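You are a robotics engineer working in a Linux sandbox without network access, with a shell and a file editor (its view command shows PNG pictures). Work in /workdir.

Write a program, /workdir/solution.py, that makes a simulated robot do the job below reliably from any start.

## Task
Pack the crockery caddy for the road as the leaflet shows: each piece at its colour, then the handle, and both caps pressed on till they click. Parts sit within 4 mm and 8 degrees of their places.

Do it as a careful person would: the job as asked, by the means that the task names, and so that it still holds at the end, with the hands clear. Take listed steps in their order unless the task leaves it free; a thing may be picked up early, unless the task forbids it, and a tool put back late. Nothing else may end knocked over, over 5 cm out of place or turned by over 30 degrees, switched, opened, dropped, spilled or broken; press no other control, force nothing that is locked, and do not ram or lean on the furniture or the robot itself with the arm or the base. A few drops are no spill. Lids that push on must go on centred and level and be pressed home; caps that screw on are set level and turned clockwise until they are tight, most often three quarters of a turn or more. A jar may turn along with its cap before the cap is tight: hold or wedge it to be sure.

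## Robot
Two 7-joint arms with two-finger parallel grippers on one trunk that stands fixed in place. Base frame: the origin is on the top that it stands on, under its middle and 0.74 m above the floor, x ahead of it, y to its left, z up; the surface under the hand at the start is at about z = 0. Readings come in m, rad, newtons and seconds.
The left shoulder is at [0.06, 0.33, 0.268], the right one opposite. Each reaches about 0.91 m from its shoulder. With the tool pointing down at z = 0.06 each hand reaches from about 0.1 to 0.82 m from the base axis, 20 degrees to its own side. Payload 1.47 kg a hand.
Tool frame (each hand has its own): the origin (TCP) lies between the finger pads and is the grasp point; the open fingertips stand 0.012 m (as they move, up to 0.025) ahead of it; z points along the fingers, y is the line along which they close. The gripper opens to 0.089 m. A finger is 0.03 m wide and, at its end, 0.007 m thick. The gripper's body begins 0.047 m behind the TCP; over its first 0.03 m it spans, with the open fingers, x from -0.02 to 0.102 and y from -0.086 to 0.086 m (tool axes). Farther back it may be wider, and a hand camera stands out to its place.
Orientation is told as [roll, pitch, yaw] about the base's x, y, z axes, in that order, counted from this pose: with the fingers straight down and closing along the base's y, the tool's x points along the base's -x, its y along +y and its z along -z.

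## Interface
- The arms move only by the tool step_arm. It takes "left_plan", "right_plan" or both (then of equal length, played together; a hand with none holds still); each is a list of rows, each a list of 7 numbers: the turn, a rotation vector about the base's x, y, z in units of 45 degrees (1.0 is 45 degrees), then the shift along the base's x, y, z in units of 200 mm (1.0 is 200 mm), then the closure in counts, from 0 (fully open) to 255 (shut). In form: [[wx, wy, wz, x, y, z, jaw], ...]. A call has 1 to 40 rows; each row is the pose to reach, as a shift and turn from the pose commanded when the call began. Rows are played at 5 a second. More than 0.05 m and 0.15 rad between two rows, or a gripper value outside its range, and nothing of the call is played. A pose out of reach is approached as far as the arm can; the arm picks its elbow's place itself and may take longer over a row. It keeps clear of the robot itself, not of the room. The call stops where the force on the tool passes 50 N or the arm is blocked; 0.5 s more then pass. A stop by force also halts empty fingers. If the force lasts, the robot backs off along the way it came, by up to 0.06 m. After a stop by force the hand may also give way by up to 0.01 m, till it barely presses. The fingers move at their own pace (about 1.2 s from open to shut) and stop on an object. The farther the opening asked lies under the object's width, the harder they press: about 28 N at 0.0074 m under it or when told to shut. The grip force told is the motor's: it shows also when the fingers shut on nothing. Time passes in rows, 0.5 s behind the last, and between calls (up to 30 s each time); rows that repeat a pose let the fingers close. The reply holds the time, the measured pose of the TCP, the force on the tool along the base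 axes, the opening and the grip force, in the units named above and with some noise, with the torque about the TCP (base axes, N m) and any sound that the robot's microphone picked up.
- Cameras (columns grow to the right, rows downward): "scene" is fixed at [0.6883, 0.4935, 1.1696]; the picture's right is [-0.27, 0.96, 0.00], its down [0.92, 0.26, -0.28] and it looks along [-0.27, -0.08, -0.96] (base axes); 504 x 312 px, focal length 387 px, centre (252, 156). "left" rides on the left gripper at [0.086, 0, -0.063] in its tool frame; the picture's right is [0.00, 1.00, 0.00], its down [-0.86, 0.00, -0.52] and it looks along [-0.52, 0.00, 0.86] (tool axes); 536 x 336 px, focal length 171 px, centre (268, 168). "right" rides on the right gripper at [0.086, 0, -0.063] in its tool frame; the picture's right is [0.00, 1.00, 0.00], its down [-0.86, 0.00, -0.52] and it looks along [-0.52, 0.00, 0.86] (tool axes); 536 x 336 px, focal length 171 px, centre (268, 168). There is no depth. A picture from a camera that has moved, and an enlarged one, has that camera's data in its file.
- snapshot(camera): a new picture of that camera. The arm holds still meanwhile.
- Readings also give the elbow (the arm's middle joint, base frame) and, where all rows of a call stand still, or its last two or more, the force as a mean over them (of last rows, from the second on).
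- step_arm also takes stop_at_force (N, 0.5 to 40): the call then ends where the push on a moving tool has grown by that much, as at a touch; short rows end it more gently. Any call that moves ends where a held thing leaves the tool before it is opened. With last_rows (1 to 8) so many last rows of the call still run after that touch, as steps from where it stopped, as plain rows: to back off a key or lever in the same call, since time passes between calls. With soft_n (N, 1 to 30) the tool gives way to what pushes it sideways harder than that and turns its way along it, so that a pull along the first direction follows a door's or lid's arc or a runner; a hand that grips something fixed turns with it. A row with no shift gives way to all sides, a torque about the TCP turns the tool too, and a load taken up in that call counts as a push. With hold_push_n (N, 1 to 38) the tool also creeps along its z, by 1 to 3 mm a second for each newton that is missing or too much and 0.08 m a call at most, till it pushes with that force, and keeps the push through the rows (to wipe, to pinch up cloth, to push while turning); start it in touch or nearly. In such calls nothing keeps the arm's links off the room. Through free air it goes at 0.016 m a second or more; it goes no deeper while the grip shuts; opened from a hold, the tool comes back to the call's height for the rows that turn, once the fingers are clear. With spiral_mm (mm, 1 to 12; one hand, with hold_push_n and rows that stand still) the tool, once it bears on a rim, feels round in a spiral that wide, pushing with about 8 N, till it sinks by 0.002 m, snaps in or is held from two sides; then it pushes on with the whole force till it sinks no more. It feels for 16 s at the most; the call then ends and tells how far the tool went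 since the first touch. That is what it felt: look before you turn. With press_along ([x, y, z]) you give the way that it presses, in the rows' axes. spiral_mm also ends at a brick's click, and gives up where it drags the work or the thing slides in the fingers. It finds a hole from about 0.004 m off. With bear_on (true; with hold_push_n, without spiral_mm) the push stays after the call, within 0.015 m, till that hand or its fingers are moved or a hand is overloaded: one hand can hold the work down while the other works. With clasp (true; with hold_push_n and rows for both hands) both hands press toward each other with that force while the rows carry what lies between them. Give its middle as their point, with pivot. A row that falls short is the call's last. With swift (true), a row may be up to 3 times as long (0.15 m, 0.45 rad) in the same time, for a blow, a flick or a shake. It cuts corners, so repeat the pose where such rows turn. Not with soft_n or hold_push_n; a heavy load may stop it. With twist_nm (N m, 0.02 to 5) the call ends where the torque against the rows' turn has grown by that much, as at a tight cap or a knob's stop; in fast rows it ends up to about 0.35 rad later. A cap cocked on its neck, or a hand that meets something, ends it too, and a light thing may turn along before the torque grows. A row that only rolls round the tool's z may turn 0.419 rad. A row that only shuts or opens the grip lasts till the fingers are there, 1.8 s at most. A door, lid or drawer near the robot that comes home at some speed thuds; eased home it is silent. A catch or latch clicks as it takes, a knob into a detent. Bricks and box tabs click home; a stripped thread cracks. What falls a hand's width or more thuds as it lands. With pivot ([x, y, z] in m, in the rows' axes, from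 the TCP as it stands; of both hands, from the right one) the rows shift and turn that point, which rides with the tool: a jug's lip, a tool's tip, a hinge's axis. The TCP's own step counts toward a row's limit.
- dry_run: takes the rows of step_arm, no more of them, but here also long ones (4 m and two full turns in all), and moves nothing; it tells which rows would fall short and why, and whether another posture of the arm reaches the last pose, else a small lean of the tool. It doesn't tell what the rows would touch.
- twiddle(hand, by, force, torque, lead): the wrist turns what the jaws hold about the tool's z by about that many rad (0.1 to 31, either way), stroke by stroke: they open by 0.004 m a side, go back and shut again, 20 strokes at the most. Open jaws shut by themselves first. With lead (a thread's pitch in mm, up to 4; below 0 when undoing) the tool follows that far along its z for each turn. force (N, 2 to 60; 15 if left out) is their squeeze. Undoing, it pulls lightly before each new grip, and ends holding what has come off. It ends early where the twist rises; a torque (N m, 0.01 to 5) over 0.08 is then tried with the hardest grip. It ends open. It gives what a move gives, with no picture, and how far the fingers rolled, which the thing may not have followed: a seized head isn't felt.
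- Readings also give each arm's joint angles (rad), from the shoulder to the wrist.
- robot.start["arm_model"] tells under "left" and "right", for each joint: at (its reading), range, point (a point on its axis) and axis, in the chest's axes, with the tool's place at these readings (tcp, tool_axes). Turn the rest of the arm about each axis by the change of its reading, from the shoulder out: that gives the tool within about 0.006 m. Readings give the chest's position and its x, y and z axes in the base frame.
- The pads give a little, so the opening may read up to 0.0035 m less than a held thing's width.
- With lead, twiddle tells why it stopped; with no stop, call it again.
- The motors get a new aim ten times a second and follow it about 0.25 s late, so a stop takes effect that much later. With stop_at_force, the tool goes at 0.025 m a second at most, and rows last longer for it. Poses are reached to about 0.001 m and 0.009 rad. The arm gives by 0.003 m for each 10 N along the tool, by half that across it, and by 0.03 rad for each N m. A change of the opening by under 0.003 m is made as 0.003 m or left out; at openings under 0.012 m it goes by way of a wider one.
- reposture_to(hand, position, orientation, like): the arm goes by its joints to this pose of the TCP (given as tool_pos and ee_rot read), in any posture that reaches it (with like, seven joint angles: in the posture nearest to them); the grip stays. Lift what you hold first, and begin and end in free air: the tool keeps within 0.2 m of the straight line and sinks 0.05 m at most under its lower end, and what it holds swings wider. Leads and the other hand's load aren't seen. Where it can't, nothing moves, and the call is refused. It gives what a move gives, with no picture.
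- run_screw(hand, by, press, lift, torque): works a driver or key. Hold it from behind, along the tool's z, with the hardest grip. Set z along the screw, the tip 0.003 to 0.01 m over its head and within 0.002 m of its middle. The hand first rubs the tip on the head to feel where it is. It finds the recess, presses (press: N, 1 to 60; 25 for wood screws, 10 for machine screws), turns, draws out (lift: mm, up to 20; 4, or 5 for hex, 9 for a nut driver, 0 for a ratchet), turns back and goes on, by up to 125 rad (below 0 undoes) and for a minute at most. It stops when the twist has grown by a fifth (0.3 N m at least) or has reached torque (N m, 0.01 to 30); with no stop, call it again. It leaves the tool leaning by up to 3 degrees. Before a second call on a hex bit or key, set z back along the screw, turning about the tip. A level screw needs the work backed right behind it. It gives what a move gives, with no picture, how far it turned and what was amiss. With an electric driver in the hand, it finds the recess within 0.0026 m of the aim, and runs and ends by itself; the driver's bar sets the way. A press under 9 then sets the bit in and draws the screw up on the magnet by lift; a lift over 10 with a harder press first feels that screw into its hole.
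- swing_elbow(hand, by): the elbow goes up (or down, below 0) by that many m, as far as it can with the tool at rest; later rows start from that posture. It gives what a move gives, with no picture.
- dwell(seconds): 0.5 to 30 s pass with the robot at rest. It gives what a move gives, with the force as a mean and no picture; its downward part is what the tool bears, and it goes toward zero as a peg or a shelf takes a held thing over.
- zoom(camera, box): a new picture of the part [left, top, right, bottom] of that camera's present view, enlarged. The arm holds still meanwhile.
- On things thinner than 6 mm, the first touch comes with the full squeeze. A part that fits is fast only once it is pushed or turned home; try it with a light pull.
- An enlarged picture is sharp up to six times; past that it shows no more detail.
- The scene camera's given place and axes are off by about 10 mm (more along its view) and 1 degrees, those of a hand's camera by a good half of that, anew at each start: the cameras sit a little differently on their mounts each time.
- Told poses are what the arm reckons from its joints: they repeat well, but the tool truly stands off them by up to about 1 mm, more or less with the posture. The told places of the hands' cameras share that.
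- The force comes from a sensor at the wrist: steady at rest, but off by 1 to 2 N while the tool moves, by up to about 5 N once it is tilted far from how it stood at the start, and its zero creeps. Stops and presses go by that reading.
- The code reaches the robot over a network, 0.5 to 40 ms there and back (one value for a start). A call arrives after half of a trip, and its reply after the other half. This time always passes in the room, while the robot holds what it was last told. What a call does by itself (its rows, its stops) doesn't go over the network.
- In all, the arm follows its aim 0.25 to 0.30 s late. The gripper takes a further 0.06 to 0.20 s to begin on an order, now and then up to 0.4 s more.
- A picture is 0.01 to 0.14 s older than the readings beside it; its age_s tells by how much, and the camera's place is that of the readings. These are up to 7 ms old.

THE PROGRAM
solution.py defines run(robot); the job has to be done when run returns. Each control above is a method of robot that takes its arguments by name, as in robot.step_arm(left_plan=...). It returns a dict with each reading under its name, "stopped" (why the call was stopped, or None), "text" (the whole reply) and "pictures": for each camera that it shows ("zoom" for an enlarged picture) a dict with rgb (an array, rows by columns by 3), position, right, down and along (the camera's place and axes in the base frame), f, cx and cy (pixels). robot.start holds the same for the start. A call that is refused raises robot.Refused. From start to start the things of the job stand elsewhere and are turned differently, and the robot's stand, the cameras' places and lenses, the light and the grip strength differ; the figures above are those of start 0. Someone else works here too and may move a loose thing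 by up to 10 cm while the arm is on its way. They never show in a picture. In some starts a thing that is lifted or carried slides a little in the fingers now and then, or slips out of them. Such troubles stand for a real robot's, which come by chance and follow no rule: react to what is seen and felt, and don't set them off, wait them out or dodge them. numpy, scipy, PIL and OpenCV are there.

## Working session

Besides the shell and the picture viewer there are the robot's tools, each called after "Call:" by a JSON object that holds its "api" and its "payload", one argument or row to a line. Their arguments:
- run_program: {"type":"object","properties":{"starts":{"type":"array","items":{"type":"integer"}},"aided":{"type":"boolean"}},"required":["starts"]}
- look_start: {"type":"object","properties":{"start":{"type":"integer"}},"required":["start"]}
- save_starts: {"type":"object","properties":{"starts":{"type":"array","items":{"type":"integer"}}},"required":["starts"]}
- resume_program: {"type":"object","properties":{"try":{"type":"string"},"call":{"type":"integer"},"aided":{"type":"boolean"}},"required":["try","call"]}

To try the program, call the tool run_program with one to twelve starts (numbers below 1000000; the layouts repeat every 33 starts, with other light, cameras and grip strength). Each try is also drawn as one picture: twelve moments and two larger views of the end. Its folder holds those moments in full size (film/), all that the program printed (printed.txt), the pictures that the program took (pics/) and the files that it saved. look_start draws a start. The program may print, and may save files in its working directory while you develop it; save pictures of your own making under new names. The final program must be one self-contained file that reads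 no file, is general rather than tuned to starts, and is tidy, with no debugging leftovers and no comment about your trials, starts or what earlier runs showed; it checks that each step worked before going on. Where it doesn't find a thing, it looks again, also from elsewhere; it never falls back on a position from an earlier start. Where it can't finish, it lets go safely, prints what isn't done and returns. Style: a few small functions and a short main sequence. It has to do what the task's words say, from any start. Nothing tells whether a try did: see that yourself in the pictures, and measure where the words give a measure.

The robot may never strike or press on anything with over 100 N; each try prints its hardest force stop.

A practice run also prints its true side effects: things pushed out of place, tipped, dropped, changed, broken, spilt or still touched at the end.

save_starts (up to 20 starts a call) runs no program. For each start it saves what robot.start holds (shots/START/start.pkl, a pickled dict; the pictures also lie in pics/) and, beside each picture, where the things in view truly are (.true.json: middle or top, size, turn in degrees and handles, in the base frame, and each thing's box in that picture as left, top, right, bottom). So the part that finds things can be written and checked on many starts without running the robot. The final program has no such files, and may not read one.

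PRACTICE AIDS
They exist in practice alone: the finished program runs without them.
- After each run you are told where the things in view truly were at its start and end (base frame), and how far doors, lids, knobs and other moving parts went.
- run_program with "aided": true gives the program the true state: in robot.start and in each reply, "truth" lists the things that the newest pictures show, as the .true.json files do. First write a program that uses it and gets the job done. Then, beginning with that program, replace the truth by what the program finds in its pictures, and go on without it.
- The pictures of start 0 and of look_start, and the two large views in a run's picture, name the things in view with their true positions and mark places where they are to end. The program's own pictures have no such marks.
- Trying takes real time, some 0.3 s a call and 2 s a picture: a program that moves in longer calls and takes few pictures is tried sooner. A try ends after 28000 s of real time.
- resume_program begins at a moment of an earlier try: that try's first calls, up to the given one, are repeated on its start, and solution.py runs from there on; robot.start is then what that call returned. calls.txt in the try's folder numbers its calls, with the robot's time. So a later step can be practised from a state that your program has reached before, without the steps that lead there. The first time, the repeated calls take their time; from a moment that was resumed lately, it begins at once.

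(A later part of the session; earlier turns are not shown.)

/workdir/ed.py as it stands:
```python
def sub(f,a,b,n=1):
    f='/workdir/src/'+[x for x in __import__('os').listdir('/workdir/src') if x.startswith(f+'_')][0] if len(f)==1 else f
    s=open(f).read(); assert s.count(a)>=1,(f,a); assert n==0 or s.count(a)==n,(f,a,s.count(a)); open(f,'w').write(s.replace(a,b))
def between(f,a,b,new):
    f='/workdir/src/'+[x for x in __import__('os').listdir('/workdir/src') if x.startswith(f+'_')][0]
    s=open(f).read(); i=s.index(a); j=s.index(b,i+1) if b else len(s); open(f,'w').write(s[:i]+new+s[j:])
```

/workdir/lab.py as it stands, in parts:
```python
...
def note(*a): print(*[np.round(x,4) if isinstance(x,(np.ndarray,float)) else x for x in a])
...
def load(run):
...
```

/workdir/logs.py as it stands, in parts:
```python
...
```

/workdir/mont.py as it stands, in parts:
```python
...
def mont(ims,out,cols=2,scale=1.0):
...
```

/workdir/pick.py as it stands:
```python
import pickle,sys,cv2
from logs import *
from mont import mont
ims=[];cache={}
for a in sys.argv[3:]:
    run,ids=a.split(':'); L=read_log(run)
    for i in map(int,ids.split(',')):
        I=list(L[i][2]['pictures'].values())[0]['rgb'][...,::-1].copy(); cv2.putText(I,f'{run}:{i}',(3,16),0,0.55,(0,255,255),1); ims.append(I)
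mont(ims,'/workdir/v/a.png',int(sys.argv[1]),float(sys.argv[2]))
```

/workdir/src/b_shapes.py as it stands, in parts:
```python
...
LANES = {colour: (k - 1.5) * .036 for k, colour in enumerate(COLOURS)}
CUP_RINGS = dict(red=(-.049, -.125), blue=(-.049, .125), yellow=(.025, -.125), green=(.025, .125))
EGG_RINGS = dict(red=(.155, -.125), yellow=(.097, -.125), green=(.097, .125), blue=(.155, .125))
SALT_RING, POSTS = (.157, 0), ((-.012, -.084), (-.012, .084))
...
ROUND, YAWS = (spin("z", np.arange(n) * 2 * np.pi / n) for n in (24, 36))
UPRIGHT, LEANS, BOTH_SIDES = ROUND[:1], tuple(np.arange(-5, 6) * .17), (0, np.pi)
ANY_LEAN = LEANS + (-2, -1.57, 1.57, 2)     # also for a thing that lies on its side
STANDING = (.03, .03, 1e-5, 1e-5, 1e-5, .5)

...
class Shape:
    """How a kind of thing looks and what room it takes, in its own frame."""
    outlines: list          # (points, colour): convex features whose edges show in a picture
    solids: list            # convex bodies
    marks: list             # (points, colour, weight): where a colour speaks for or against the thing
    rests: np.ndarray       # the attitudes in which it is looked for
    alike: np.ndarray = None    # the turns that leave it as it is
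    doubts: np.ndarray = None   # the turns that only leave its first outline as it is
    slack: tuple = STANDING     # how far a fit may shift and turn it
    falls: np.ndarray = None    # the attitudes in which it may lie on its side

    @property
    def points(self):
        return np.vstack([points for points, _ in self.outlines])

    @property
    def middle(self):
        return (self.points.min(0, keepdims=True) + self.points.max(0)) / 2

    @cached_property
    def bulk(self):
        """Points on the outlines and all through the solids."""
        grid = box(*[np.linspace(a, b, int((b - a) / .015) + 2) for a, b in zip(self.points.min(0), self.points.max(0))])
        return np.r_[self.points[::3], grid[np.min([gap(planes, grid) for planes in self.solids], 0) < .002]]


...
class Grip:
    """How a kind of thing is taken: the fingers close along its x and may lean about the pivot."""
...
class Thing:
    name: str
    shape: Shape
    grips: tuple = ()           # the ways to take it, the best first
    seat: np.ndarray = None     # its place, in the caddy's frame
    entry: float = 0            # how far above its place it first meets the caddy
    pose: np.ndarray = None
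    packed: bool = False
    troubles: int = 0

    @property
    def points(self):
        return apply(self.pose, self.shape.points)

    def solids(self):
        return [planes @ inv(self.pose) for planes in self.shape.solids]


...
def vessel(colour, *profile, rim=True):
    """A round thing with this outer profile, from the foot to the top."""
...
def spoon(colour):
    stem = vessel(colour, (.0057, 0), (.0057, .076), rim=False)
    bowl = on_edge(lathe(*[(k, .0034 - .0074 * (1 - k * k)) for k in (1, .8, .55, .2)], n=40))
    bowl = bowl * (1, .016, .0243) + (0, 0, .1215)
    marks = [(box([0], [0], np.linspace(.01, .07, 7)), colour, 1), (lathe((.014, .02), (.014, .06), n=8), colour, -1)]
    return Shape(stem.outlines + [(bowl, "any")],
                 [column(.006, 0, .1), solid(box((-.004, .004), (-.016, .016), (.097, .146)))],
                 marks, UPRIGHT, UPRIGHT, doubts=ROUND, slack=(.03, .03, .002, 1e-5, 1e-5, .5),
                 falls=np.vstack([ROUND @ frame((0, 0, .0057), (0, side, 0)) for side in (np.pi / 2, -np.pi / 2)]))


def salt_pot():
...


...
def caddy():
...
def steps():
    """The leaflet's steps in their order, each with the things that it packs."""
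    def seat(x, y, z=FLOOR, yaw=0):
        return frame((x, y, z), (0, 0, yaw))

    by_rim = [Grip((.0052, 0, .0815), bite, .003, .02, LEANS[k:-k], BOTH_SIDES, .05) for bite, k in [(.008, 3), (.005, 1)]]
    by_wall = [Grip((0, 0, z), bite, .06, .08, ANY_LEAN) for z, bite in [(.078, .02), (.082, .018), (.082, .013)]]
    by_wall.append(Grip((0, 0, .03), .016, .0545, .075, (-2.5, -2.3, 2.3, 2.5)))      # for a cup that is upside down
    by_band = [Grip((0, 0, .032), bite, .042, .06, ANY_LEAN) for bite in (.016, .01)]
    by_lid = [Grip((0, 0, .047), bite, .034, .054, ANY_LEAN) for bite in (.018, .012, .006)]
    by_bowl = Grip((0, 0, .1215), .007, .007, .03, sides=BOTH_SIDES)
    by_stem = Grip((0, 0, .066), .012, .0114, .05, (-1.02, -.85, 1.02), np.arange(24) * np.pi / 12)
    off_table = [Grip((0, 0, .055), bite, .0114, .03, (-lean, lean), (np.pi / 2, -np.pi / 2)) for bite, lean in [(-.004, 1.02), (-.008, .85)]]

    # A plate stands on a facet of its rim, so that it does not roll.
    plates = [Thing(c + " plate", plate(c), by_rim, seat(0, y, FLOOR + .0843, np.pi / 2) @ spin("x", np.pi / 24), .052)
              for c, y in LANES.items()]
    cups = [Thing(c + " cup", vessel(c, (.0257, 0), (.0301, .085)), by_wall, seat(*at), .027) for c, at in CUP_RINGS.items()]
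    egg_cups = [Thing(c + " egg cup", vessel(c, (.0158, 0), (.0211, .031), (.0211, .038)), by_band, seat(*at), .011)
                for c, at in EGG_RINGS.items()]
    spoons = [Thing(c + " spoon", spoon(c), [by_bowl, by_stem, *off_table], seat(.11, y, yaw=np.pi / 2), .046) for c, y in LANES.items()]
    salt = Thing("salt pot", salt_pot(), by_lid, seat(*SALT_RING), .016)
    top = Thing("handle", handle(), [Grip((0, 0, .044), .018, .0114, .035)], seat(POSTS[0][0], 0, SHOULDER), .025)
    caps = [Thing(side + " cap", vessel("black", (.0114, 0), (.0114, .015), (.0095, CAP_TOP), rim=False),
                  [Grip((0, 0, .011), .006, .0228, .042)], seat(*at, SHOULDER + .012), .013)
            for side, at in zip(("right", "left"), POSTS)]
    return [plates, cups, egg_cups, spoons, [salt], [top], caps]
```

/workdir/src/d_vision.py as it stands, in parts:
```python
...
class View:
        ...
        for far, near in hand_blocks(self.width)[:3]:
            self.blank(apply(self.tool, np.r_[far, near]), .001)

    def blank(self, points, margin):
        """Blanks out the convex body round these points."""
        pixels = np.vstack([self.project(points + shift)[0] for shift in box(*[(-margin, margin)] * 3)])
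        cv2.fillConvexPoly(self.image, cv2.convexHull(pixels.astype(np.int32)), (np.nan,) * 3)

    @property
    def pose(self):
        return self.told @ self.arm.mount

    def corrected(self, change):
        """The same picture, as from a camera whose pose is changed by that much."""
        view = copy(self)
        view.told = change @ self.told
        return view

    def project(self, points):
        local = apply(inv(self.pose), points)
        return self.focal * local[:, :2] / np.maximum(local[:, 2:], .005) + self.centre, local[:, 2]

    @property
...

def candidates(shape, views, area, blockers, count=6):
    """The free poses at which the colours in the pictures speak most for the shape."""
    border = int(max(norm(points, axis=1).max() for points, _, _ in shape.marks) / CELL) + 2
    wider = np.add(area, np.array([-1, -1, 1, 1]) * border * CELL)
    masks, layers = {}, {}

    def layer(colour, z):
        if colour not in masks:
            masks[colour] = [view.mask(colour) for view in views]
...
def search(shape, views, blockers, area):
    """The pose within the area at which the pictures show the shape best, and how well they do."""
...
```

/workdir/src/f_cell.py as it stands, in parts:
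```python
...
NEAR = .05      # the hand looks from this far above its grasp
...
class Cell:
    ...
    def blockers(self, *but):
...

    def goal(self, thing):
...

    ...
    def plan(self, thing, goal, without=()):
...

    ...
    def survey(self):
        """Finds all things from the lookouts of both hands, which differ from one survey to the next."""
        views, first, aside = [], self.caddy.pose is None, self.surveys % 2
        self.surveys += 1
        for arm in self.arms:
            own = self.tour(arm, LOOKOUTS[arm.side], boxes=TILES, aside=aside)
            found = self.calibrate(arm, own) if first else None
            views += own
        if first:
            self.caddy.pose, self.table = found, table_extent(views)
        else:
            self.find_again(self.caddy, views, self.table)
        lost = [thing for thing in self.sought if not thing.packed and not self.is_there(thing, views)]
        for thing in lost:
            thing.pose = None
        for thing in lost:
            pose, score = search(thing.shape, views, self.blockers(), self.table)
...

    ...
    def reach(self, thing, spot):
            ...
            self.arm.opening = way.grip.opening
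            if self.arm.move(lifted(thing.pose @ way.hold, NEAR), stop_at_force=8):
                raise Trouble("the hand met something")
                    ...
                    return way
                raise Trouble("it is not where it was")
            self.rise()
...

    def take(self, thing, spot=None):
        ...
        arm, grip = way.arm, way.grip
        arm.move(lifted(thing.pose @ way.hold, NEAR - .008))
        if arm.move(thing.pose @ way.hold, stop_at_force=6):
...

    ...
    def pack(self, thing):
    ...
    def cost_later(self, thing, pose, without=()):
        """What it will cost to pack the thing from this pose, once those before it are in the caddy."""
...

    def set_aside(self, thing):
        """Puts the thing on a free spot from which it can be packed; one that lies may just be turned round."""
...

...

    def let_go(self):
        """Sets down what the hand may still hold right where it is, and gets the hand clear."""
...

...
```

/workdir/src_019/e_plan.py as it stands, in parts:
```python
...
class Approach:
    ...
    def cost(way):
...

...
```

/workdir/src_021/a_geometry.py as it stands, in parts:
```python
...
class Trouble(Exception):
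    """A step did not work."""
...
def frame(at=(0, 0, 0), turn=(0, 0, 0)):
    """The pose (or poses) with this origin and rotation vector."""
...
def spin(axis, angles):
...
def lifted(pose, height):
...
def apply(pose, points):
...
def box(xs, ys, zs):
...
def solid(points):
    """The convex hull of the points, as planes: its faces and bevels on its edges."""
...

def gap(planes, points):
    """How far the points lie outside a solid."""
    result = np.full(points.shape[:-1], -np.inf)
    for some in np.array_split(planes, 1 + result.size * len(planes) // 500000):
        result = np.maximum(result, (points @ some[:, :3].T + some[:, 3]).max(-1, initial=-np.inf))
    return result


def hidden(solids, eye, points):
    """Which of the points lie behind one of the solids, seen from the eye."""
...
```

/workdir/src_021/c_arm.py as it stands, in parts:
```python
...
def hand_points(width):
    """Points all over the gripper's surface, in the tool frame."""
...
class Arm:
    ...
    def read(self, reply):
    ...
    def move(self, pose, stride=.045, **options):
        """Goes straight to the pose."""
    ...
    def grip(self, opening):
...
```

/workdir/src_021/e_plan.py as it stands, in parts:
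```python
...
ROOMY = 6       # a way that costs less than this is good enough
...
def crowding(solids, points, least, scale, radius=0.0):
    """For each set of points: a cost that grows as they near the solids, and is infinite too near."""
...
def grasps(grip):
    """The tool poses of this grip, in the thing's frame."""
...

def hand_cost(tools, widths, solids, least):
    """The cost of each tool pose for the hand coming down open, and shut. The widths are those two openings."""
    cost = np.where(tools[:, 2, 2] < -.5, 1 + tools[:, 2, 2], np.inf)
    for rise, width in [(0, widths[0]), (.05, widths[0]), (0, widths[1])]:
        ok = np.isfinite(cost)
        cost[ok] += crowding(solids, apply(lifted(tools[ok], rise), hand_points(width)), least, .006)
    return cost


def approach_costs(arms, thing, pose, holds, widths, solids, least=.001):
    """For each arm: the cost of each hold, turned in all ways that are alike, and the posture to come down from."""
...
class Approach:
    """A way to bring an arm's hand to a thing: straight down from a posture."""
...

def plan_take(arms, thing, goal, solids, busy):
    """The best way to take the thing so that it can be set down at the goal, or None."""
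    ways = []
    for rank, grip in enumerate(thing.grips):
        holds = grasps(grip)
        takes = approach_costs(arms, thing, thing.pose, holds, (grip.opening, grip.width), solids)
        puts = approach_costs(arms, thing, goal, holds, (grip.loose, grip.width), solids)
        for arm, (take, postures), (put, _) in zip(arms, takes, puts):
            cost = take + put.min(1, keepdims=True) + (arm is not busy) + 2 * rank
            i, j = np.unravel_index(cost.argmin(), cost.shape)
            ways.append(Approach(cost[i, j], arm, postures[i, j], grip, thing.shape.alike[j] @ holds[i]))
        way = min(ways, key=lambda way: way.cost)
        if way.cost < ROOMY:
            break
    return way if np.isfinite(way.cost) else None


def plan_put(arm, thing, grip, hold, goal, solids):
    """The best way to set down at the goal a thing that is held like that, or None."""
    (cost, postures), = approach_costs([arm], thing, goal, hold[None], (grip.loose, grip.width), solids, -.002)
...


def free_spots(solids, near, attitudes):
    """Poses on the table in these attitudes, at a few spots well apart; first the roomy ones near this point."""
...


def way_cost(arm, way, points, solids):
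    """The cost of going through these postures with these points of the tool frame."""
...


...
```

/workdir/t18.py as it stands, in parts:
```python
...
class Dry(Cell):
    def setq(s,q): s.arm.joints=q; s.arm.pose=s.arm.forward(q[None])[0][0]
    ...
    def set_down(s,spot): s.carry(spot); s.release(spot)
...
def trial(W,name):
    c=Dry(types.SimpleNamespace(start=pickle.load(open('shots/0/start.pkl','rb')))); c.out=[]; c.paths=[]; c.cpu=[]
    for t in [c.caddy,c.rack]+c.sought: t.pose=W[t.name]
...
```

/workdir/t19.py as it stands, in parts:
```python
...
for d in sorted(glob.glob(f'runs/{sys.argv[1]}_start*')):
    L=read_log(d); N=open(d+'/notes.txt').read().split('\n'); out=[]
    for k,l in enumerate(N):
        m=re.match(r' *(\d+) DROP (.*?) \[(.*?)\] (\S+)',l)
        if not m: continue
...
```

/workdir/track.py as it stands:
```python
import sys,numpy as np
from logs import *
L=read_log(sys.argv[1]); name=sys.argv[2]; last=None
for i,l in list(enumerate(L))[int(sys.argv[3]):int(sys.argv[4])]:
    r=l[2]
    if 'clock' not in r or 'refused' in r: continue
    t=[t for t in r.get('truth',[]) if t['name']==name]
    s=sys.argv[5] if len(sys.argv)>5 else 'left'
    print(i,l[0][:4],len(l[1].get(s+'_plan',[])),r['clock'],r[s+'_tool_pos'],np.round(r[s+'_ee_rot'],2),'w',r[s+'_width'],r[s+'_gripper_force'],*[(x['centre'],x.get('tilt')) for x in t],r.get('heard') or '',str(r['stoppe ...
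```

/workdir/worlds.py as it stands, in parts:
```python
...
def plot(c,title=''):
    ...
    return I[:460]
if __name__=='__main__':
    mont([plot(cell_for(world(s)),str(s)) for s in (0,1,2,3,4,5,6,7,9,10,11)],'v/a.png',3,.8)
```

View /workdir/v/a.png

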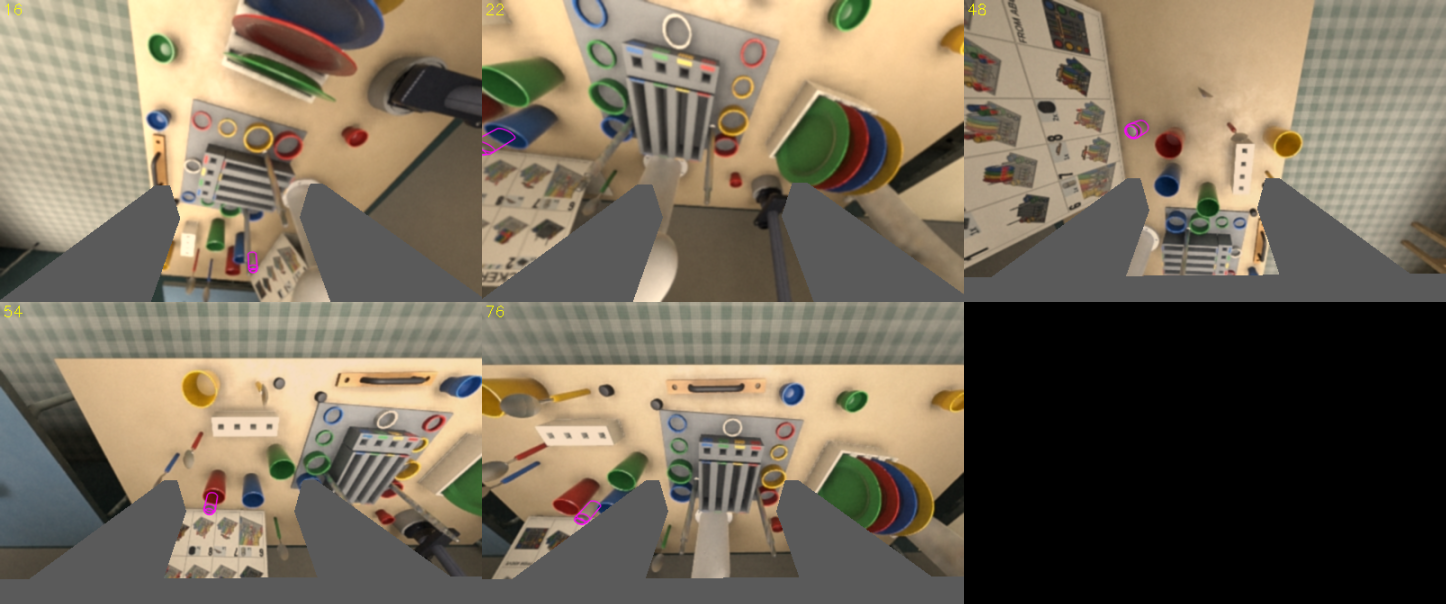

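```bash
cd /workdir; export OMP_NUM_THREADS=1; python - <<'E'
from ed import *
sub('d','blockers, count=6)','blockers, count=12)')
sub('f','''                raise Trouble("it is not where it was")''','''                thing.pose = None
                raise Trouble("it is not where it was")''')
E
cat > falls.py <<'E'
"""Worlds with one fallen thing each, from the test drops."""
from worlds import *
import re
def fallen(runs='021'):
    out=[]
    for d in sorted(glob.glob(f'runs/{runs}_start*')):
        N=open(d+'/notes.txt').read().split('\n'); W,T,S=pickle.load(open(f'v/first_{os.path.basename(d)}.pkl','rb'))
        for k,l in enumerate(N):
            m=re.match(r' *(\d+) DROP (.*?) \[',l)
            if not m: continue
            n=m[2]; s=[x for x in N[k:k+45] if '  search '+n in x]
            if not s or 'None' in s[0] or float(s[0].split()[-1])<.34: continue
            p=np.array(re.search(r'\[(.*?)\]',s[0])[1].split(),float)
            for x in N[k:k+45]:
                if '  fallen '+n in x and '[' in x:
                    v=np.array(re.search(r'\[(.*?)\]',x)[1].split(),float)
                    if abs(v).max()<1.01 and norm(v[3:]-p)<.002:
                        z=v[:3]/norm(v[:3]); pose=frame(p)@spin('z',np.arctan2(z[1],z[0]))@spin('y',np.arccos(z[2]))
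                        if z[2]<.98: out.append((d[-2:],n,pose,W,T))
                        break
    return out
def setup(cls,name,pose,W,T):
    c=cls(types.SimpleNamespace(start=pickle.load(open('shots/0/start.pkl','rb')))); c.table=T
    for a in c.arms: a.joints=a.parked
    for t in [c.caddy,c.rack]+c.sought: t.pose=W[t.name]
    for t in c.parts:
        if t.name==name: t.pose=pose; return c,t
        t.pose,t.packed=c.goal(t),True
if __name__=='__main__':
    ims=[]
    for k,(run,n,pose,W,T) in enumerate(fallen()):
        c,t=setup(Cell,n,pose,W,T); I=plot(c,f'{k} {run} {n} {np.degrees(np.arccos(pose[2,2])):.0f}')
        p=apply(pose,t.shape.middle)[0]; x,y=int((p[1]+.3)*620),int((p[0]+.12)*620); J=np.pad(I,((120,120),(120,120),(0,0)),constant_values=235)[y+20:y+220,x+20:x+220].copy()
        cv2.putText(J,f'{k} {n} {np.degrees(np.arccos(pose[2,2])):.0f}',(3,14),0,.5,(0,0,0)); cv2.putText(J,'%.2f %.2f %.3f'%tuple(p),(3,195),0,.45,(0,0,0)); cv2.rectangle(J,(0,0),(199,199),(0,0,0)); ims.append(J)
    mont(ims,'v/a.png',7,1)
E
python falls.py
```

```text
(no output)
```

View /workdir/v/a.png

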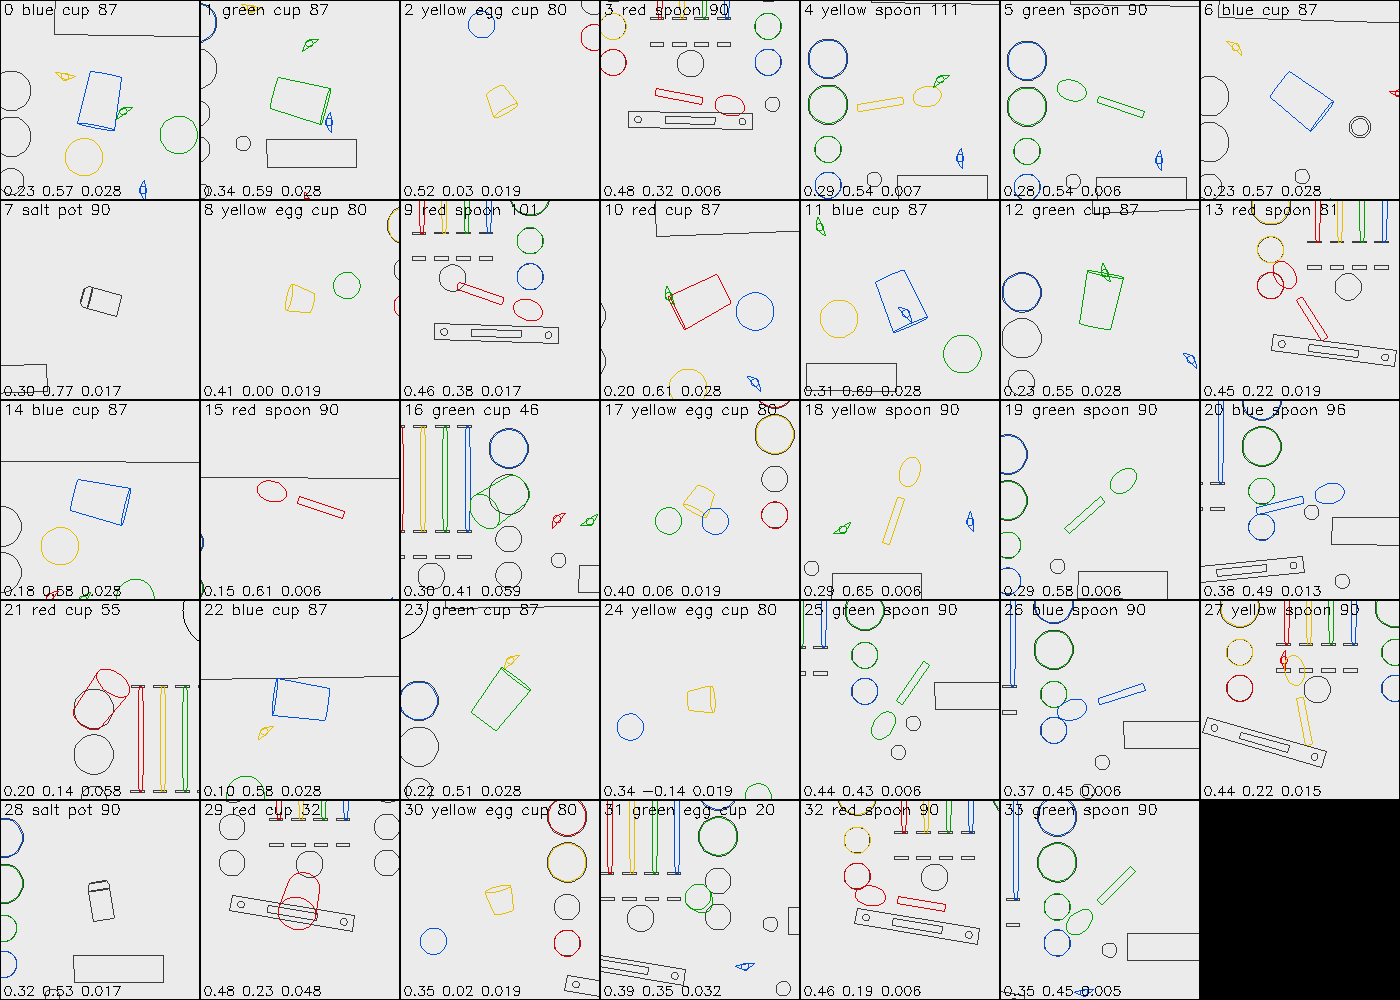

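```bash
cd /workdir; export OMP_NUM_THREADS=1; grep -n "green spoon" runs/021_start71/notes.txt | sed -n 8,40p | cut -c1-150; python track.py 021_71 "green picnic spoon" 2414 2450 left | cut -c1-130; python pick.py 3 0.9 021_71:2412,2417,2425,2429,2440,2545
```

```text
239:1006   there green spoon [-0.172 0.391 0.593] 0.721
269:1111   there green spoon [-0.3 -0.1 -1.1] 0.728
294:1193   there green spoon [0.5 -0.3 1.1] 0.731
330:1330   there green spoon [-0.301 0.361 -0.570] 0.709
359:1439   there green spoon [0.204 -0.330 0.620] 0.727
490:1774   there green spoon [-0.2 0.5 -1.0] 0.724
503:1774 green spoon 0.887 left tilt -19.481
504:1782   there green spoon [0.5 -1.3 -0.5] 0.762
507:1790 DROP green spoon [360.2 478.6 218.1] 80.560
508:1792 TROUBLE green spoon test drop
516:1877   there green spoon [4.2 -1.5 -1.3] 0.214
522:1877   fallen green spoon 0.267 0.698 [-0.662 0.750 0.000 0.341 0.521 0.006]
523:1877   fallen green spoon 0.698 0.719 [-0.651 0.757 -0.059 0.341 0.520 0.009]
524:1877   search green spoon [0.341 0.521 0.006] 0.698
542:1984   there green spoon [-1.5 1.2 2.1] 0.753
567:2067   there green spoon [-0.460 0.487 -0.184] 0.592
585:2152   there green spoon [0.723 -0.877 0.267] 0.609
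603:2234   there green spoon [-0.623 0.645 -0.010] 0.598
622:2319   there green spoon [0.686 -0.701 0.079] 0.598
640:2401   there green spoon [-0.676 0.715 -0.613] 0.586
651:2401 ASIDE green spoon [0.340 0.040] 2.089
652:2401 green spoon 8.711 left tilt 31.558
653:2413   there green spoon [0.010 -0.227 -0.221] 0.511
659:2431 TROUBLE green spoon there is no room to set it down
671:2534   there green spoon [-10.1 -11.1 -0.6] 0.411
684:2534 ASIDE green spoon [0.340 0.040] 2.089
685:2534 green spoon 8.664 left tilt 31.558
686:2546   there green spoon [-3.1 3.8 -0.5] 0.424
703:2578 TROUBLE green spoon something is in the way of setting it down
736:2687   there green spoon [1.2 -2.9 -0.0] 0.143
757:2687   fallen green spoon 0.267 0.120 [0.873 0.488 -0.000 -0.077 -0.317 0.006]
758:2687   fallen green spoon 0.267 0.462 [0.429 -0.899 -0.084 0.291 0.591 0.064]
759:2687   search green spoon [0.291 0.591 0.064] 0.462
2414 step 2 2741.4 [0.2967, 0.5779, 0.0739] [0.   0.55 2.24] w 0.03 0.0 ([0.338, 0.525, 0.006], 91)  
2415 step 2 2743.8 [0.296, 0.5775, 0.0316] [0.   0.56 2.23] w 0.03 0.0 ([0.338, 0.525, 0.006], 91)  
2416 step 3 2745.6 [0.296, 0.5776, 0.0315] [0.   0.56 2.23] w 0.0122 27.9 ([0.337, 0.525, 0.006], 91)  
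2419 step 5 2748.5 [0.2959, 0.5775, 0.0614] [0.   0.56 2.23] w 0.0122 28.3 ([0.337, 0.525, 0.035], 92)  
2420 step 3 2749.6 [0.296, 0.578, 0.108] [0.   0.56 2.23] w 0.0122 27.9 ([0.337, 0.525, 0.082], 92)  
2421 repo 0 2751.3 [0.3605, 0.4796, 0.1363] [0.12 0.24 2.42] w 0.0122 27.9 ([0.397, 0.438, 0.091], 110)  
2422 repo 0 2752.8 [0.4206, 0.3999, 0.1278] [ 0.17 -0.03  2.54] w 0.0122 27.9 ([0.449, 0.369, 0.07], 125)  
2423 repo 0 2755.2 [0.4793, 0.2412, 0.1207] [ 0.19 -0.44  2.72] w 0.0122 28.0 ([0.495, 0.224, 0.056], 141)  
2424 repo 0 2757.1 [0.4597, 0.1405, 0.1186] [ 0.17 -0.67  2.84] w 0.0122 28.9 ([0.474, 0.13, 0.057], 143)  
2425 repo 0 2758.3 [0.3644, 0.0402, 0.1559] [ 0.01 -1.02  3.14] w 0.0122 27.7 ([0.359, 0.04, 0.092], 164)  
2429 step 2 2760.1 [0.364, 0.0403, 0.1332] [ 0.01 -1.02  3.14] w 0.0122 28.2 ([0.359, 0.04, 0.069], 163)  
2432 repo 0 2763.6 [0.4603, 0.1606, 0.1244] [ 0.2  -0.7   2.78] w 0.0122 27.9 ([0.473, 0.147, 0.064], 143)  
2433 repo 0 2765.7 [0.4598, 0.3203, 0.1101] [ 0.22 -0.38  2.58] w 0.0122 28.2 ([0.485, 0.294, 0.058], 124)  
2434 repo 0 2767.2 [0.3799, 0.4601, 0.1326] [ 0.14 -0.03  2.41] w 0.0122 27.5 ([0.414, 0.422, 0.095], 105)  
2435 repo 0 2769.0 [0.3197, 0.56, 0.1164] [0.03 0.24 2.27] w 0.0122 27.7 ([0.356, 0.513, 0.093], 89)  
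2436 repo 0 2769.9 [0.2994, 0.5733, 0.116] [0.   0.3  2.23] w 0.0122 28.2 ([0.336, 0.525, 0.096], 86)  
2440 step 2 2771.8 [0.2998, 0.5733, 0.093] [0.   0.29 2.23] w 0.0122 28.8 ([0.336, 0.525, 0.073], 86)  
2443 step 2 2773.1 [0.2998, 0.5734, 0.0932] [0.   0.29 2.23] w 0.0122 28.0 ([0.336, 0.525, 0.073], 86)  
2444 step 3 2774.3 [0.2998, 0.5733, 0.0932] [0.   0.29 2.23] w 0.0122 28.1 ([0.336, 0.525, 0.073], 86)  
2445 step 34 2781.7 [0.3004, 0.5739, 0.031] [0.   0.29 2.23] w 0.0122 28.3 ([0.337, 0.526, 0.015], 83)  stopped in row 34 (left ha
2446 step 3 2783.3 [0.3004, 0.5739, 0.031] [0.   0.29 2.23] w 0.0186 0.0 ([0.318, 0.534, 0.006], 90)  
2447 step 5 2784.9 [0.2999, 0.5742, 0.0612] [0.   0.29 2.24] w 0.0186 0.1 ([0.318, 0.534, 0.006], 90)  
2448 step 6 2786.6 [0.3009, 0.5736, 0.2582] [0.   0.29 2.23] w 0.0186 0.0 ([0.318, 0.534, 0.006], 90)  
2449 step 3 2787.8 [0.301, 0.5736, 0.2579] [0.   0.29 2.23] w 0.0186 0.1 ([0.318, 0.534, 0.006], 90)  Traceback (most recent call last):
  File "/workdir/pick.py", line 8, in <module>
    I=list(L[i][2]['pictures'].values())[0]['rgb'][...,::-1].copy(); cv2.putText(I,f'{run}:{i}',(3,16),0,0.55,(0,255,255),1); ims.append(I)
      ~~~~~~~~~~~~~~~~~~~~~~~~~~~~~~~~~~^^^
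IndexError: list index out of range
```

View /workdir/v/a.png

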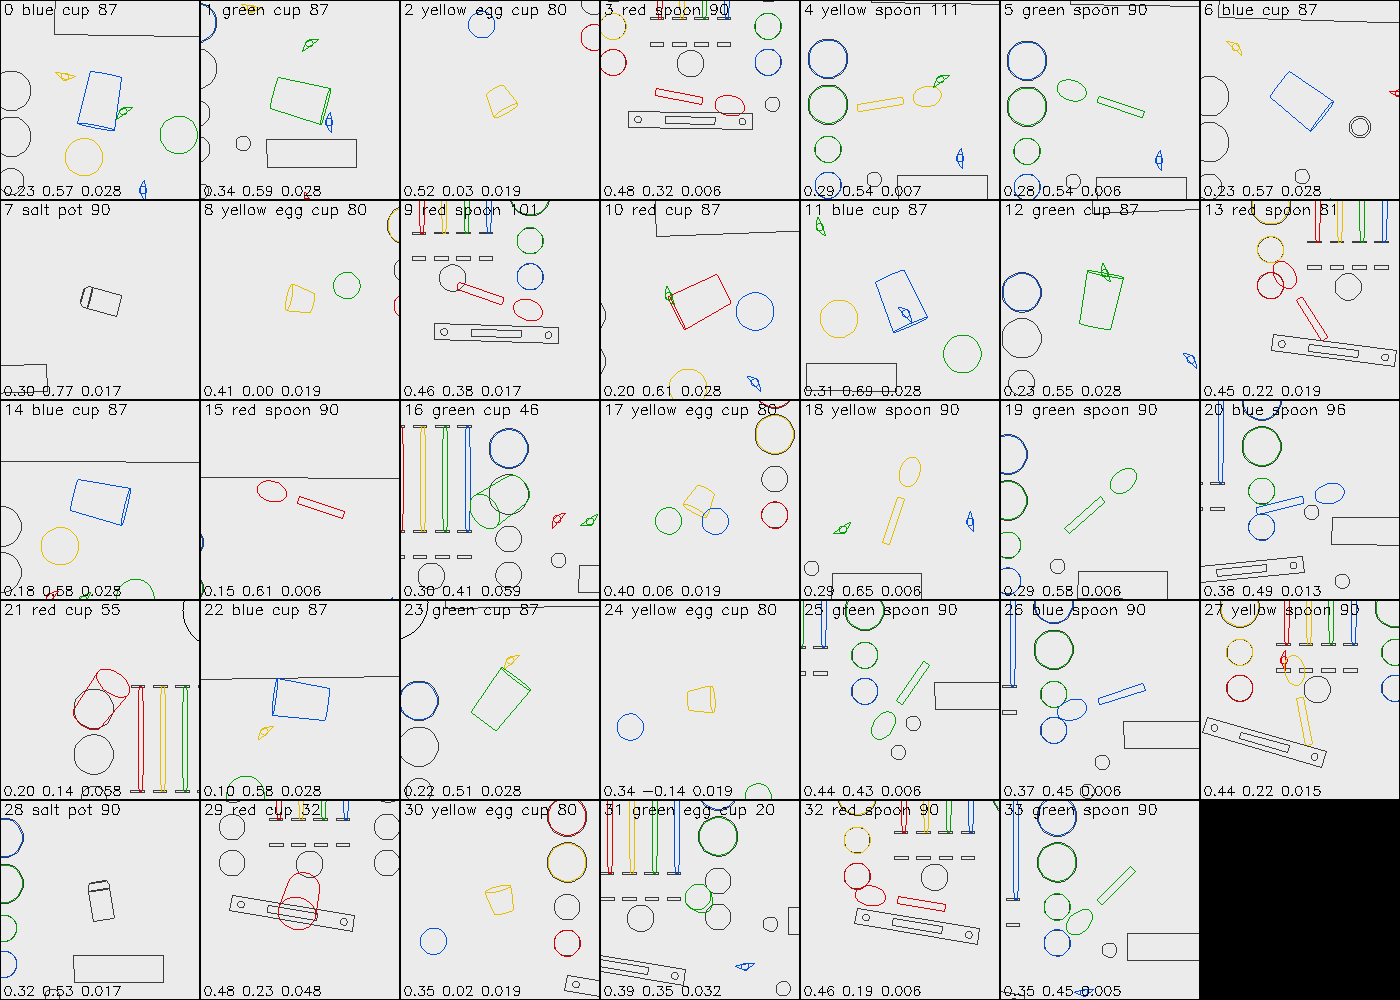

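```bash
cd /workdir; export OMP_NUM_THREADS=1; python - <<'E'
from ed import *
# shapes
sub('b','''ANY_LEAN = LEANS + (-2, -1.57, 1.57, 2)     # also for a thing that lies on its side
''','''ALL_SIDES = tuple(np.arange(24) * np.pi / 12)
ANY_LEAN = tuple(np.outer((-1, 1), (.17, .5, .68, .85, 1.02, 1.2, 1.57, 1.9, 2.2, 2.5)).ravel())    # for a thing that has fallen
''')
sub('b','''    grips: tuple = ()           # the ways to take it, the best first
    seat: np.ndarray = None     # its place, in the caddy's frame
    entry: float = 0            # how far above its place it first meets the caddy
''','''    grips: tuple = ()           # the ways to take it, the best first
    seat: np.ndarray = None     # its place, in the caddy's frame
    entry: float = 0            # how far above its place it first meets the caddy
    rescues: tuple = ()         # more ways to take it, should it have fallen
''')
sub('b','''    def solids(self):
''','''    @property
    def has_fallen(self):
        return self.pose[2, 2] < .98

    def solids(self):
''')
sub('b','ROUND @ frame((0, 0, .0057), (0, side, 0)) for side in (np.pi / 2, -np.pi / 2)]))','ROUND @ frame((-.073 * side, 0, .0057), (0, side * np.pi / 2, 0)) for side in (1, -1)]))')
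between('b','    by_wall = [','    # A plate stands','''    by_wall = [Grip((0, 0, z), bite, .06, .08) for z, bite in [(.078, .02), (.082, .018), (.082, .013)]]
    by_band = [Grip((0, 0, .032), bite, .042, .06) for bite in (.016, .01)]
    by_lid = [Grip((0, 0, .047), bite, .034, .054) for bite in (.018, .012, .006)]
    by_bowl = Grip((0, 0, .1215), .007, .007, .03, sides=BOTH_SIDES)
    by_stem = Grip((0, 0, .066), .012, .0114, .05, (-1.02, -.85, 1.02), ALL_SIDES)
    off_table = [Grip((0, 0, z), bite, .0114, .026, (lean, -lean), ALL_SIDES)
                 for z in (.06, .035) for bite, lean in [(-.001, 1.2), (-.004, 1.02), (-.007, .85), (.004, 1.57)]]

''')
sub('b','''    by_rim = [''','''    def across(*waists):
        return [Grip((0, 0, z), bite, width, width + spare, ANY_LEAN) for bite, spare in [(.012, .02), (.005, .009)] for z, width in waists]

    by_rim = [''')
sub('b','''    cups = [Thing(c + " cup", vessel(c, (.0257, 0), (.0301, .085)), by_wall, seat(*at), .027) for c, at in CUP_RINGS.items()]
    egg_cups = [Thing(c + " egg cup", vessel(c, (.0158, 0), (.0211, .031), (.0211, .038)), by_band, seat(*at), .011)
                for c, at in EGG_RINGS.items()]
    spoons = [Thing(c + " spoon", spoon(c), [by_bowl, by_stem, *off_table], seat(.11, y, yaw=np.pi / 2), .046) for c, y in LANES.items()]
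    salt = Thing("salt pot", salt_pot(), by_lid, seat(*SALT_RING), .016)
''','''    cups = [Thing(c + " cup", vessel(c, (.0257, 0), (.0301, .085)), by_wall, seat(*at), .027,
                  across((.075, .06), (.045, .057), (.015, .054))) for c, at in CUP_RINGS.items()]
    egg_cups = [Thing(c + " egg cup", vessel(c, (.0158, 0), (.0211, .031), (.0211, .038)), by_band, seat(*at), .011,
                      across((.032, .042))) for c, at in EGG_RINGS.items()]
    spoons = [Thing(c + " spoon", spoon(c), [by_bowl, by_stem], seat(.11, y, yaw=np.pi / 2), .046, off_table)
              for c, y in LANES.items()]
    salt = Thing("salt pot", salt_pot(), by_lid, seat(*SALT_RING), .016, across((.047, .034), (.02, .034)))
''')
# planning
sub('e','''def hand_cost(''','''def backed(tools, height):
    """The tool poses drawn back by that height, square to the line along which the fingers close."""
    up = (0, 0, 1) - tools[..., :3, 1] * tools[..., 2:3, 1]
    return frame(height * up / up[..., 2:]) @ tools


def hand_cost(''')
sub('e','tools[:, 2, 2] < -.5, 1','tools[:, 2, 2] < -.3, 1')
sub('e','apply(lifted(tools[ok], rise), hand_points(width))','apply(backed(tools[ok], rise), hand_points(width))')
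sub('e','''    for rank, grip in enumerate(thing.grips):
''','''    for rank, grip in enumerate([*thing.rescues, *thing.grips] if thing.has_fallen else thing.grips):
''')
sub('e','if way.cost < ROOMY:','if way.cost < max(ROOMY, 2 * rank + 4):')
between('e','def free_spots','def way_cost','''def free_spots(solids, table, near):
    """A few spots on the table, well apart and back from its edges; first the roomy ones near this point."""
    spots = box(np.arange(.16, table[2] - .06, .02), np.arange(table[1] + .1, table[3] - .1, .02), [.005])
    room = np.min([gap(planes, spots) for planes in solids], 0)
    merit = np.where(room > .05, np.minimum(room, .09) - .1 * norm(spots - near, axis=1), -np.inf)
    for _ in range(8):
        spot = spots[merit.argmax()]
        if np.isfinite(merit.max()):
            yield frame(spot * (1, 1, 0))
        merit[norm(spots - spot, axis=1) < .1] = -np.inf


''')
# cell
sub('f','self.arm.move(lifted(thing.pose @ way.hold, NEAR), stop','self.arm.move(backed(thing.pose @ way.hold, NEAR), stop')
sub('f','arm.move(lifted(thing.pose @ way.hold, NEAR - .008))','arm.move(backed(thing.pose @ way.hold, NEAR - .008))')
between('f','    def set_aside','    def let_go','''    def cost_to_stand(self, thing, pose):
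        """What it will cost to stand the thing up where it lies at this pose, and to pack it from there."""
        if np.isinf(crowding(self.blockers(thing), apply(pose[None], thing.shape.bulk), .01, 1)):
            return np.inf
        for upright in frame(apply(pose, thing.shape.middle)[0] * (1, 1, 0)) @ thing.shape.stances:
            way = self.plan(replace(thing, pose=pose), upright, [thing])
            if way and np.isfinite(self.cost_later(thing, upright)):
                return way.cost / 2
        return np.inf

    def best_spot(self, thing, attitudes, cost):
        """A free spot to which the thing can be brought in one of these attitudes, and from which it costs little."""
        least, best = np.inf, None
        for spot in free_spots(self.blockers(*[thing] * int(thing.has_fallen)), self.table, self.caddy.pose[:3, 3]):
            for pose in spot @ attitudes:
                if least > ROOMY and self.plan(thing, pose):
                    least, best = min((least, best), (cost(thing, pose), pose), key=lambda pair: pair[0])
        return best

    def set_aside(self, thing):
        """Stands the thing on a free spot from which it can be packed; one that has fallen may first be laid there."""
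        spot = None if thing in self.plates else self.best_spot(thing, thing.shape.stances, self.cost_later)
        if spot is None and thing.has_fallen and thing.shape.falls is not None:
            spot = self.best_spot(thing, thing.shape.falls[::len(thing.shape.falls) // 12], self.cost_to_stand)
        if spot is None:
            raise Trouble("there is no room to take it")
        note("ASIDE", thing.name, spot[:2, 3], spot[:3, 2])
        self.take(thing, spot)
        self.set_down(spot)

    def make_room(self, thing):
        """Sets aside a loose thing that is in the way of packing this one or of picking it up, or else this one."""
        goal = thing.pose if thing.has_fallen else self.goal(thing)
        others = [other for other in self.parts if other is not thing and not other.packed and other.pose is not None]
        others.sort(key=lambda other: norm((np.array([thing.pose, goal]) - other.pose)[:, :2, 3], axis=1).min())
        movers = [thing] + others[:4]
        self.set_aside(next((mover for k, mover in enumerate(movers) if self.plan(thing, goal, movers[:k + 1])), thing))

''')
sub('b','''    @cached_property
    def bulk''','''    @property
    def stances(self):
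        """The attitudes in which it is stood on the table."""
        return UPRIGHT if self.alike is ROUND else ROUND[::3]

    @cached_property
    def bulk''')
E
cat > t30.py <<'E'
from falls import *
from t18 import Dry
import lab; lab.note=lambda *a:None
class D(Dry):
    def take(s,thing,spot=None):
        way=s.plan(thing,s.goal(thing) if spot is None else spot); T=thing.pose@way.hold
        s.acts.append('%s>%s[%s z%.0f b%.0f lean%.0f roll%.0f c%.0f]'%('' if thing is s.target else thing.name,'seat' if spot is None else 'up' if spot[2,2]>.9 else 'lie',way.arm.side[0],way.grip.pivot[2]*1000,way.grip.bite*1000,np.degrees(np.arcsin(T[2,0])),np.degrees(np.arcsin(T[2,1])),way.cost))
        Dry.take(s,thing,spot)
    def travel(s,posture,height=None): s.setq(posture)
F=fallen()
for k in map(int,sys.argv[1:]):
    run,n,pose,W,T=F[k]; c,t=setup(D,n,pose,W,T); c.acts=[]; c.target=t; t0=time.process_time()
    for o in c.parts:
        if o is not t and not o.packed and min(gap(p,apply(o.pose,o.shape.bulk)).min() for p in t.solids())<-.005: o.pose=None
    try:
        for _ in range(6):
            if c.plan(t,c.goal(t)): c.pack(t); break
            c.make_room(t)
    except Trouble as e: c.acts.append('FAIL')
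    print(k,n,*c.acts,'%.0fs'%(time.process_time()-t0),flush=True)
E
(timeout 3000 python t30.py $(seq 0 2 33) > v/l1.txt 2>&1 &) ; (timeout 3000 python t30.py $(seq 1 2 33) > v/l2.txt 2>&1 &) ; sleep 420; cat v/l1.txt v/l2.txt | sort -n
```

```text
0 blue cup green spoon>up[l z122 b7 lean0 roll0 c0] >lie[l z75 b5 lean3 roll15 c10] >up[l z75 b12 lean-18 roll15 c4] >seat[l z78 b20 lean-19 roll0 c9] 342s
1 green cup >lie[l z15 b12 lean-3 roll15 c9] >seat[l z75 b5 lean-15 roll30 c12] 342s
2 yellow egg cup >seat[l z32 b12 lean52 roll-0 c5] 8s
3 red spoon handle>up[l z44 b18 lean0 roll0 c0] >seat[l z60 b-7 lean41 roll-0 c12] 11s
```

```bash
cd /workdir; export OMP_NUM_THREADS=1; pkill -f t30.py; cat v/l1.txt v/l2.txt | sort -n; cat > t31.py <<'E'
from falls import *
import cProfile,pstats
F=fallen(); run,n,pose,W,T=F[1]; c,t=setup(Cell,n,pose,W,T)
sp=list(free_spots(c.blockers(t),c.table,c.caddy.pose[:3,3])); print([s[:2,3].round(2) for s in sp])
def f():
    for g in (c.goal(t),sp[0],sp[0]@t.shape.falls[0]):
        t0=time.process_time(); w=c.plan(t,g); print(w and w.cost,time.process_time()-t0)
cProfile.run('f()','v/prof'); pstats.Stats('v/prof').sort_stats('cumtime').print_stats(14)
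E
python t31.py | cut -c1-150
```

```text
0 blue cup green spoon>up[l z122 b7 lean0 roll0 c0] >lie[l z75 b5 lean3 roll15 c10] >up[l z75 b12 lean-18 roll15 c4] >seat[l z78 b20 lean-19 roll0 c9] 342s
1 green cup >lie[l z15 b12 lean-3 roll15 c9] >seat[l z75 b5 lean-15 roll30 c12] 342s
2 yellow egg cup >seat[l z32 b12 lean52 roll-0 c5] 8s
3 red spoon handle>up[l z44 b18 lean0 roll0 c0] >seat[l z60 b-7 lean41 roll-0 c12] 11s
[array([0.32, 0.56]), array([0.3, 0.7]), array([ 0.26, -0.16]), array([0.36, 0.78]), array([ 0.16, -0.18]), array([0.48, 0.78]), array([ 0.26, -0.26])
None 12.642221745
None 15.711284902000001
None 4.292443632000001
Tue Dec 29 14:46:29 2026    v/prof

         2107597 function calls in 32.962 seconds

   Ordered by: cumulative time
   List reduced from 211 to 14 due to restriction <14>

   ncalls  tottime  percall  cumtime  percall filename:lineno(function)
        1    0.000    0.000   32.962   32.962 {built-in method builtins.exec}
        1    0.000    0.000   32.962   32.962 <string>:1(<module>)
        1    0.000    0.000   32.962   32.962 /workdir/t31.py:5(f)
        3    0.000    0.000   32.962   10.987 <string>:1037(plan)
        3    0.003    0.001   32.959   10.986 <string>:858(plan_take)
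      162    0.018    0.000   32.946    0.203 <string>:824(approach_costs)
      752    0.636    0.001   29.928    0.040 <string>:766(crowding)
      162    0.022    0.000   28.555    0.176 <string>:815(hand_cost)
    30570    6.378    0.000   28.444    0.001 <string>:82(gap)
    58786   22.258    0.000   22.258    0.000 {method 'reduce' of 'numpy.ufunc' objects}
    35802    0.039    0.000   21.583    0.001 {method 'max' of 'numpy.ndarray' objects}
      174    0.142    0.001    2.257    0.013 <string>:416(follow)
      133    0.011    0.000    1.930    0.015 <string>:779(link_cost)
```

```bash
cd /workdir; export OMP_NUM_THREADS=1; python - <<'E'
from ed import *
between('a','def gap(','def hidden','''def gap(planes, points):
    """How far the points lie outside a solid."""
    flat, planes = np.float32(points.reshape(-1, 3).T), np.float32(planes)
    parts = [(planes[:, :3] @ some + planes[:, 3:]).max(0) for some in np.array_split(flat, 1 + flat.shape[1] // 2000, 1)]
    return np.concatenate(parts).reshape(points.shape[:-1])


''')
between('e','def plan_take','def plan_put','''def plan_take(arms, thing, goal, solids, busy):
    """The best way to take the thing so that it can be set down at the goal, or None."""
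    best = Approach(np.inf, None, None, None, None)
    for rank, grip in enumerate([*thing.rescues, *thing.grips] if thing.has_fallen else thing.grips):
        holds = grasps(grip)
        takes = list(approach_costs(arms, thing, thing.pose, holds, (grip.opening, grip.width), solids))
        usable = np.flatnonzero(np.isfinite([take for take, _ in takes]).any((0, 2)))
        puts = approach_costs(arms, thing, goal, holds[usable], (grip.loose, grip.width), solids) if len(usable) else []
        for arm, (take, postures), (put, _) in zip(arms, takes, puts):
            cost = take[usable] + put.min(1, keepdims=True) + (arm is not busy) + 2 * rank
            i, j = np.unravel_index(cost.argmin(), cost.shape)
            if cost[i, j] < best.cost:
                best = Approach(cost[i, j], arm, postures[usable[i], j], grip, thing.shape.alike[j] @ holds[usable[i]])
        if best.cost < max(ROOMY, 2 * rank + 4):
            break
    return best if best.arm else None


''')
sub('e','''    cost = np.where(tools[:, 2, 2] < -.3, 1 + tools[:, 2, 2], np.inf)
''','''    lean, roll = 1 + tools[:, 2, 2], abs(tools[:, 2, 1])
    cost = np.where((lean < .7) & (roll < .55), lean + 20 * roll ** 2, np.inf)
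''')
E
python t31.py | cut -c1-150
```

```text
[array([0.32, 0.56]), array([0.3, 0.7]), array([ 0.26, -0.16]), array([0.36, 0.78]), array([ 0.16, -0.18]), array([0.48, 0.78]), array([ 0.26, -0.26])
None 0.462620243
None 0.4213231580000001
None 0.4456839240000001
Tue Dec 29 14:46:43 2026    v/prof

         753154 function calls in 1.354 seconds

   Ordered by: cumulative time
   List reduced from 216 to 14 due to restriction <14>

   ncalls  tottime  percall  cumtime  percall filename:lineno(function)
        1    0.000    0.000    1.354    1.354 {built-in method builtins.exec}
        1    0.000    0.000    1.354    1.354 <string>:1(<module>)
        1    0.000    0.000    1.354    1.354 /workdir/t31.py:5(f)
        3    0.000    0.000    1.354    0.451 <string>:1038(plan)
        3    0.001    0.000    1.351    0.450 <string>:858(plan_take)
      108    0.006    0.000    1.343    0.012 <string>:824(approach_costs)
      414    0.121    0.000    0.733    0.002 <string>:765(crowding)
      108    0.011    0.000    0.664    0.006 <string>:814(hand_cost)
    10998    0.257    0.000    0.462    0.000 <string>:82(gap)
       57    0.020    0.000    0.402    0.007 <string>:415(follow)
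      464    0.059    0.000    0.284    0.001 <string>:396(forward)
       45    0.003    0.000    0.238    0.005 <string>:778(link_cost)
     6967    0.085    0.000    0.219    0.000 <string>:27(frame)
       12    0.001    0.000    0.215    0.018 <string>:426(posture)
```

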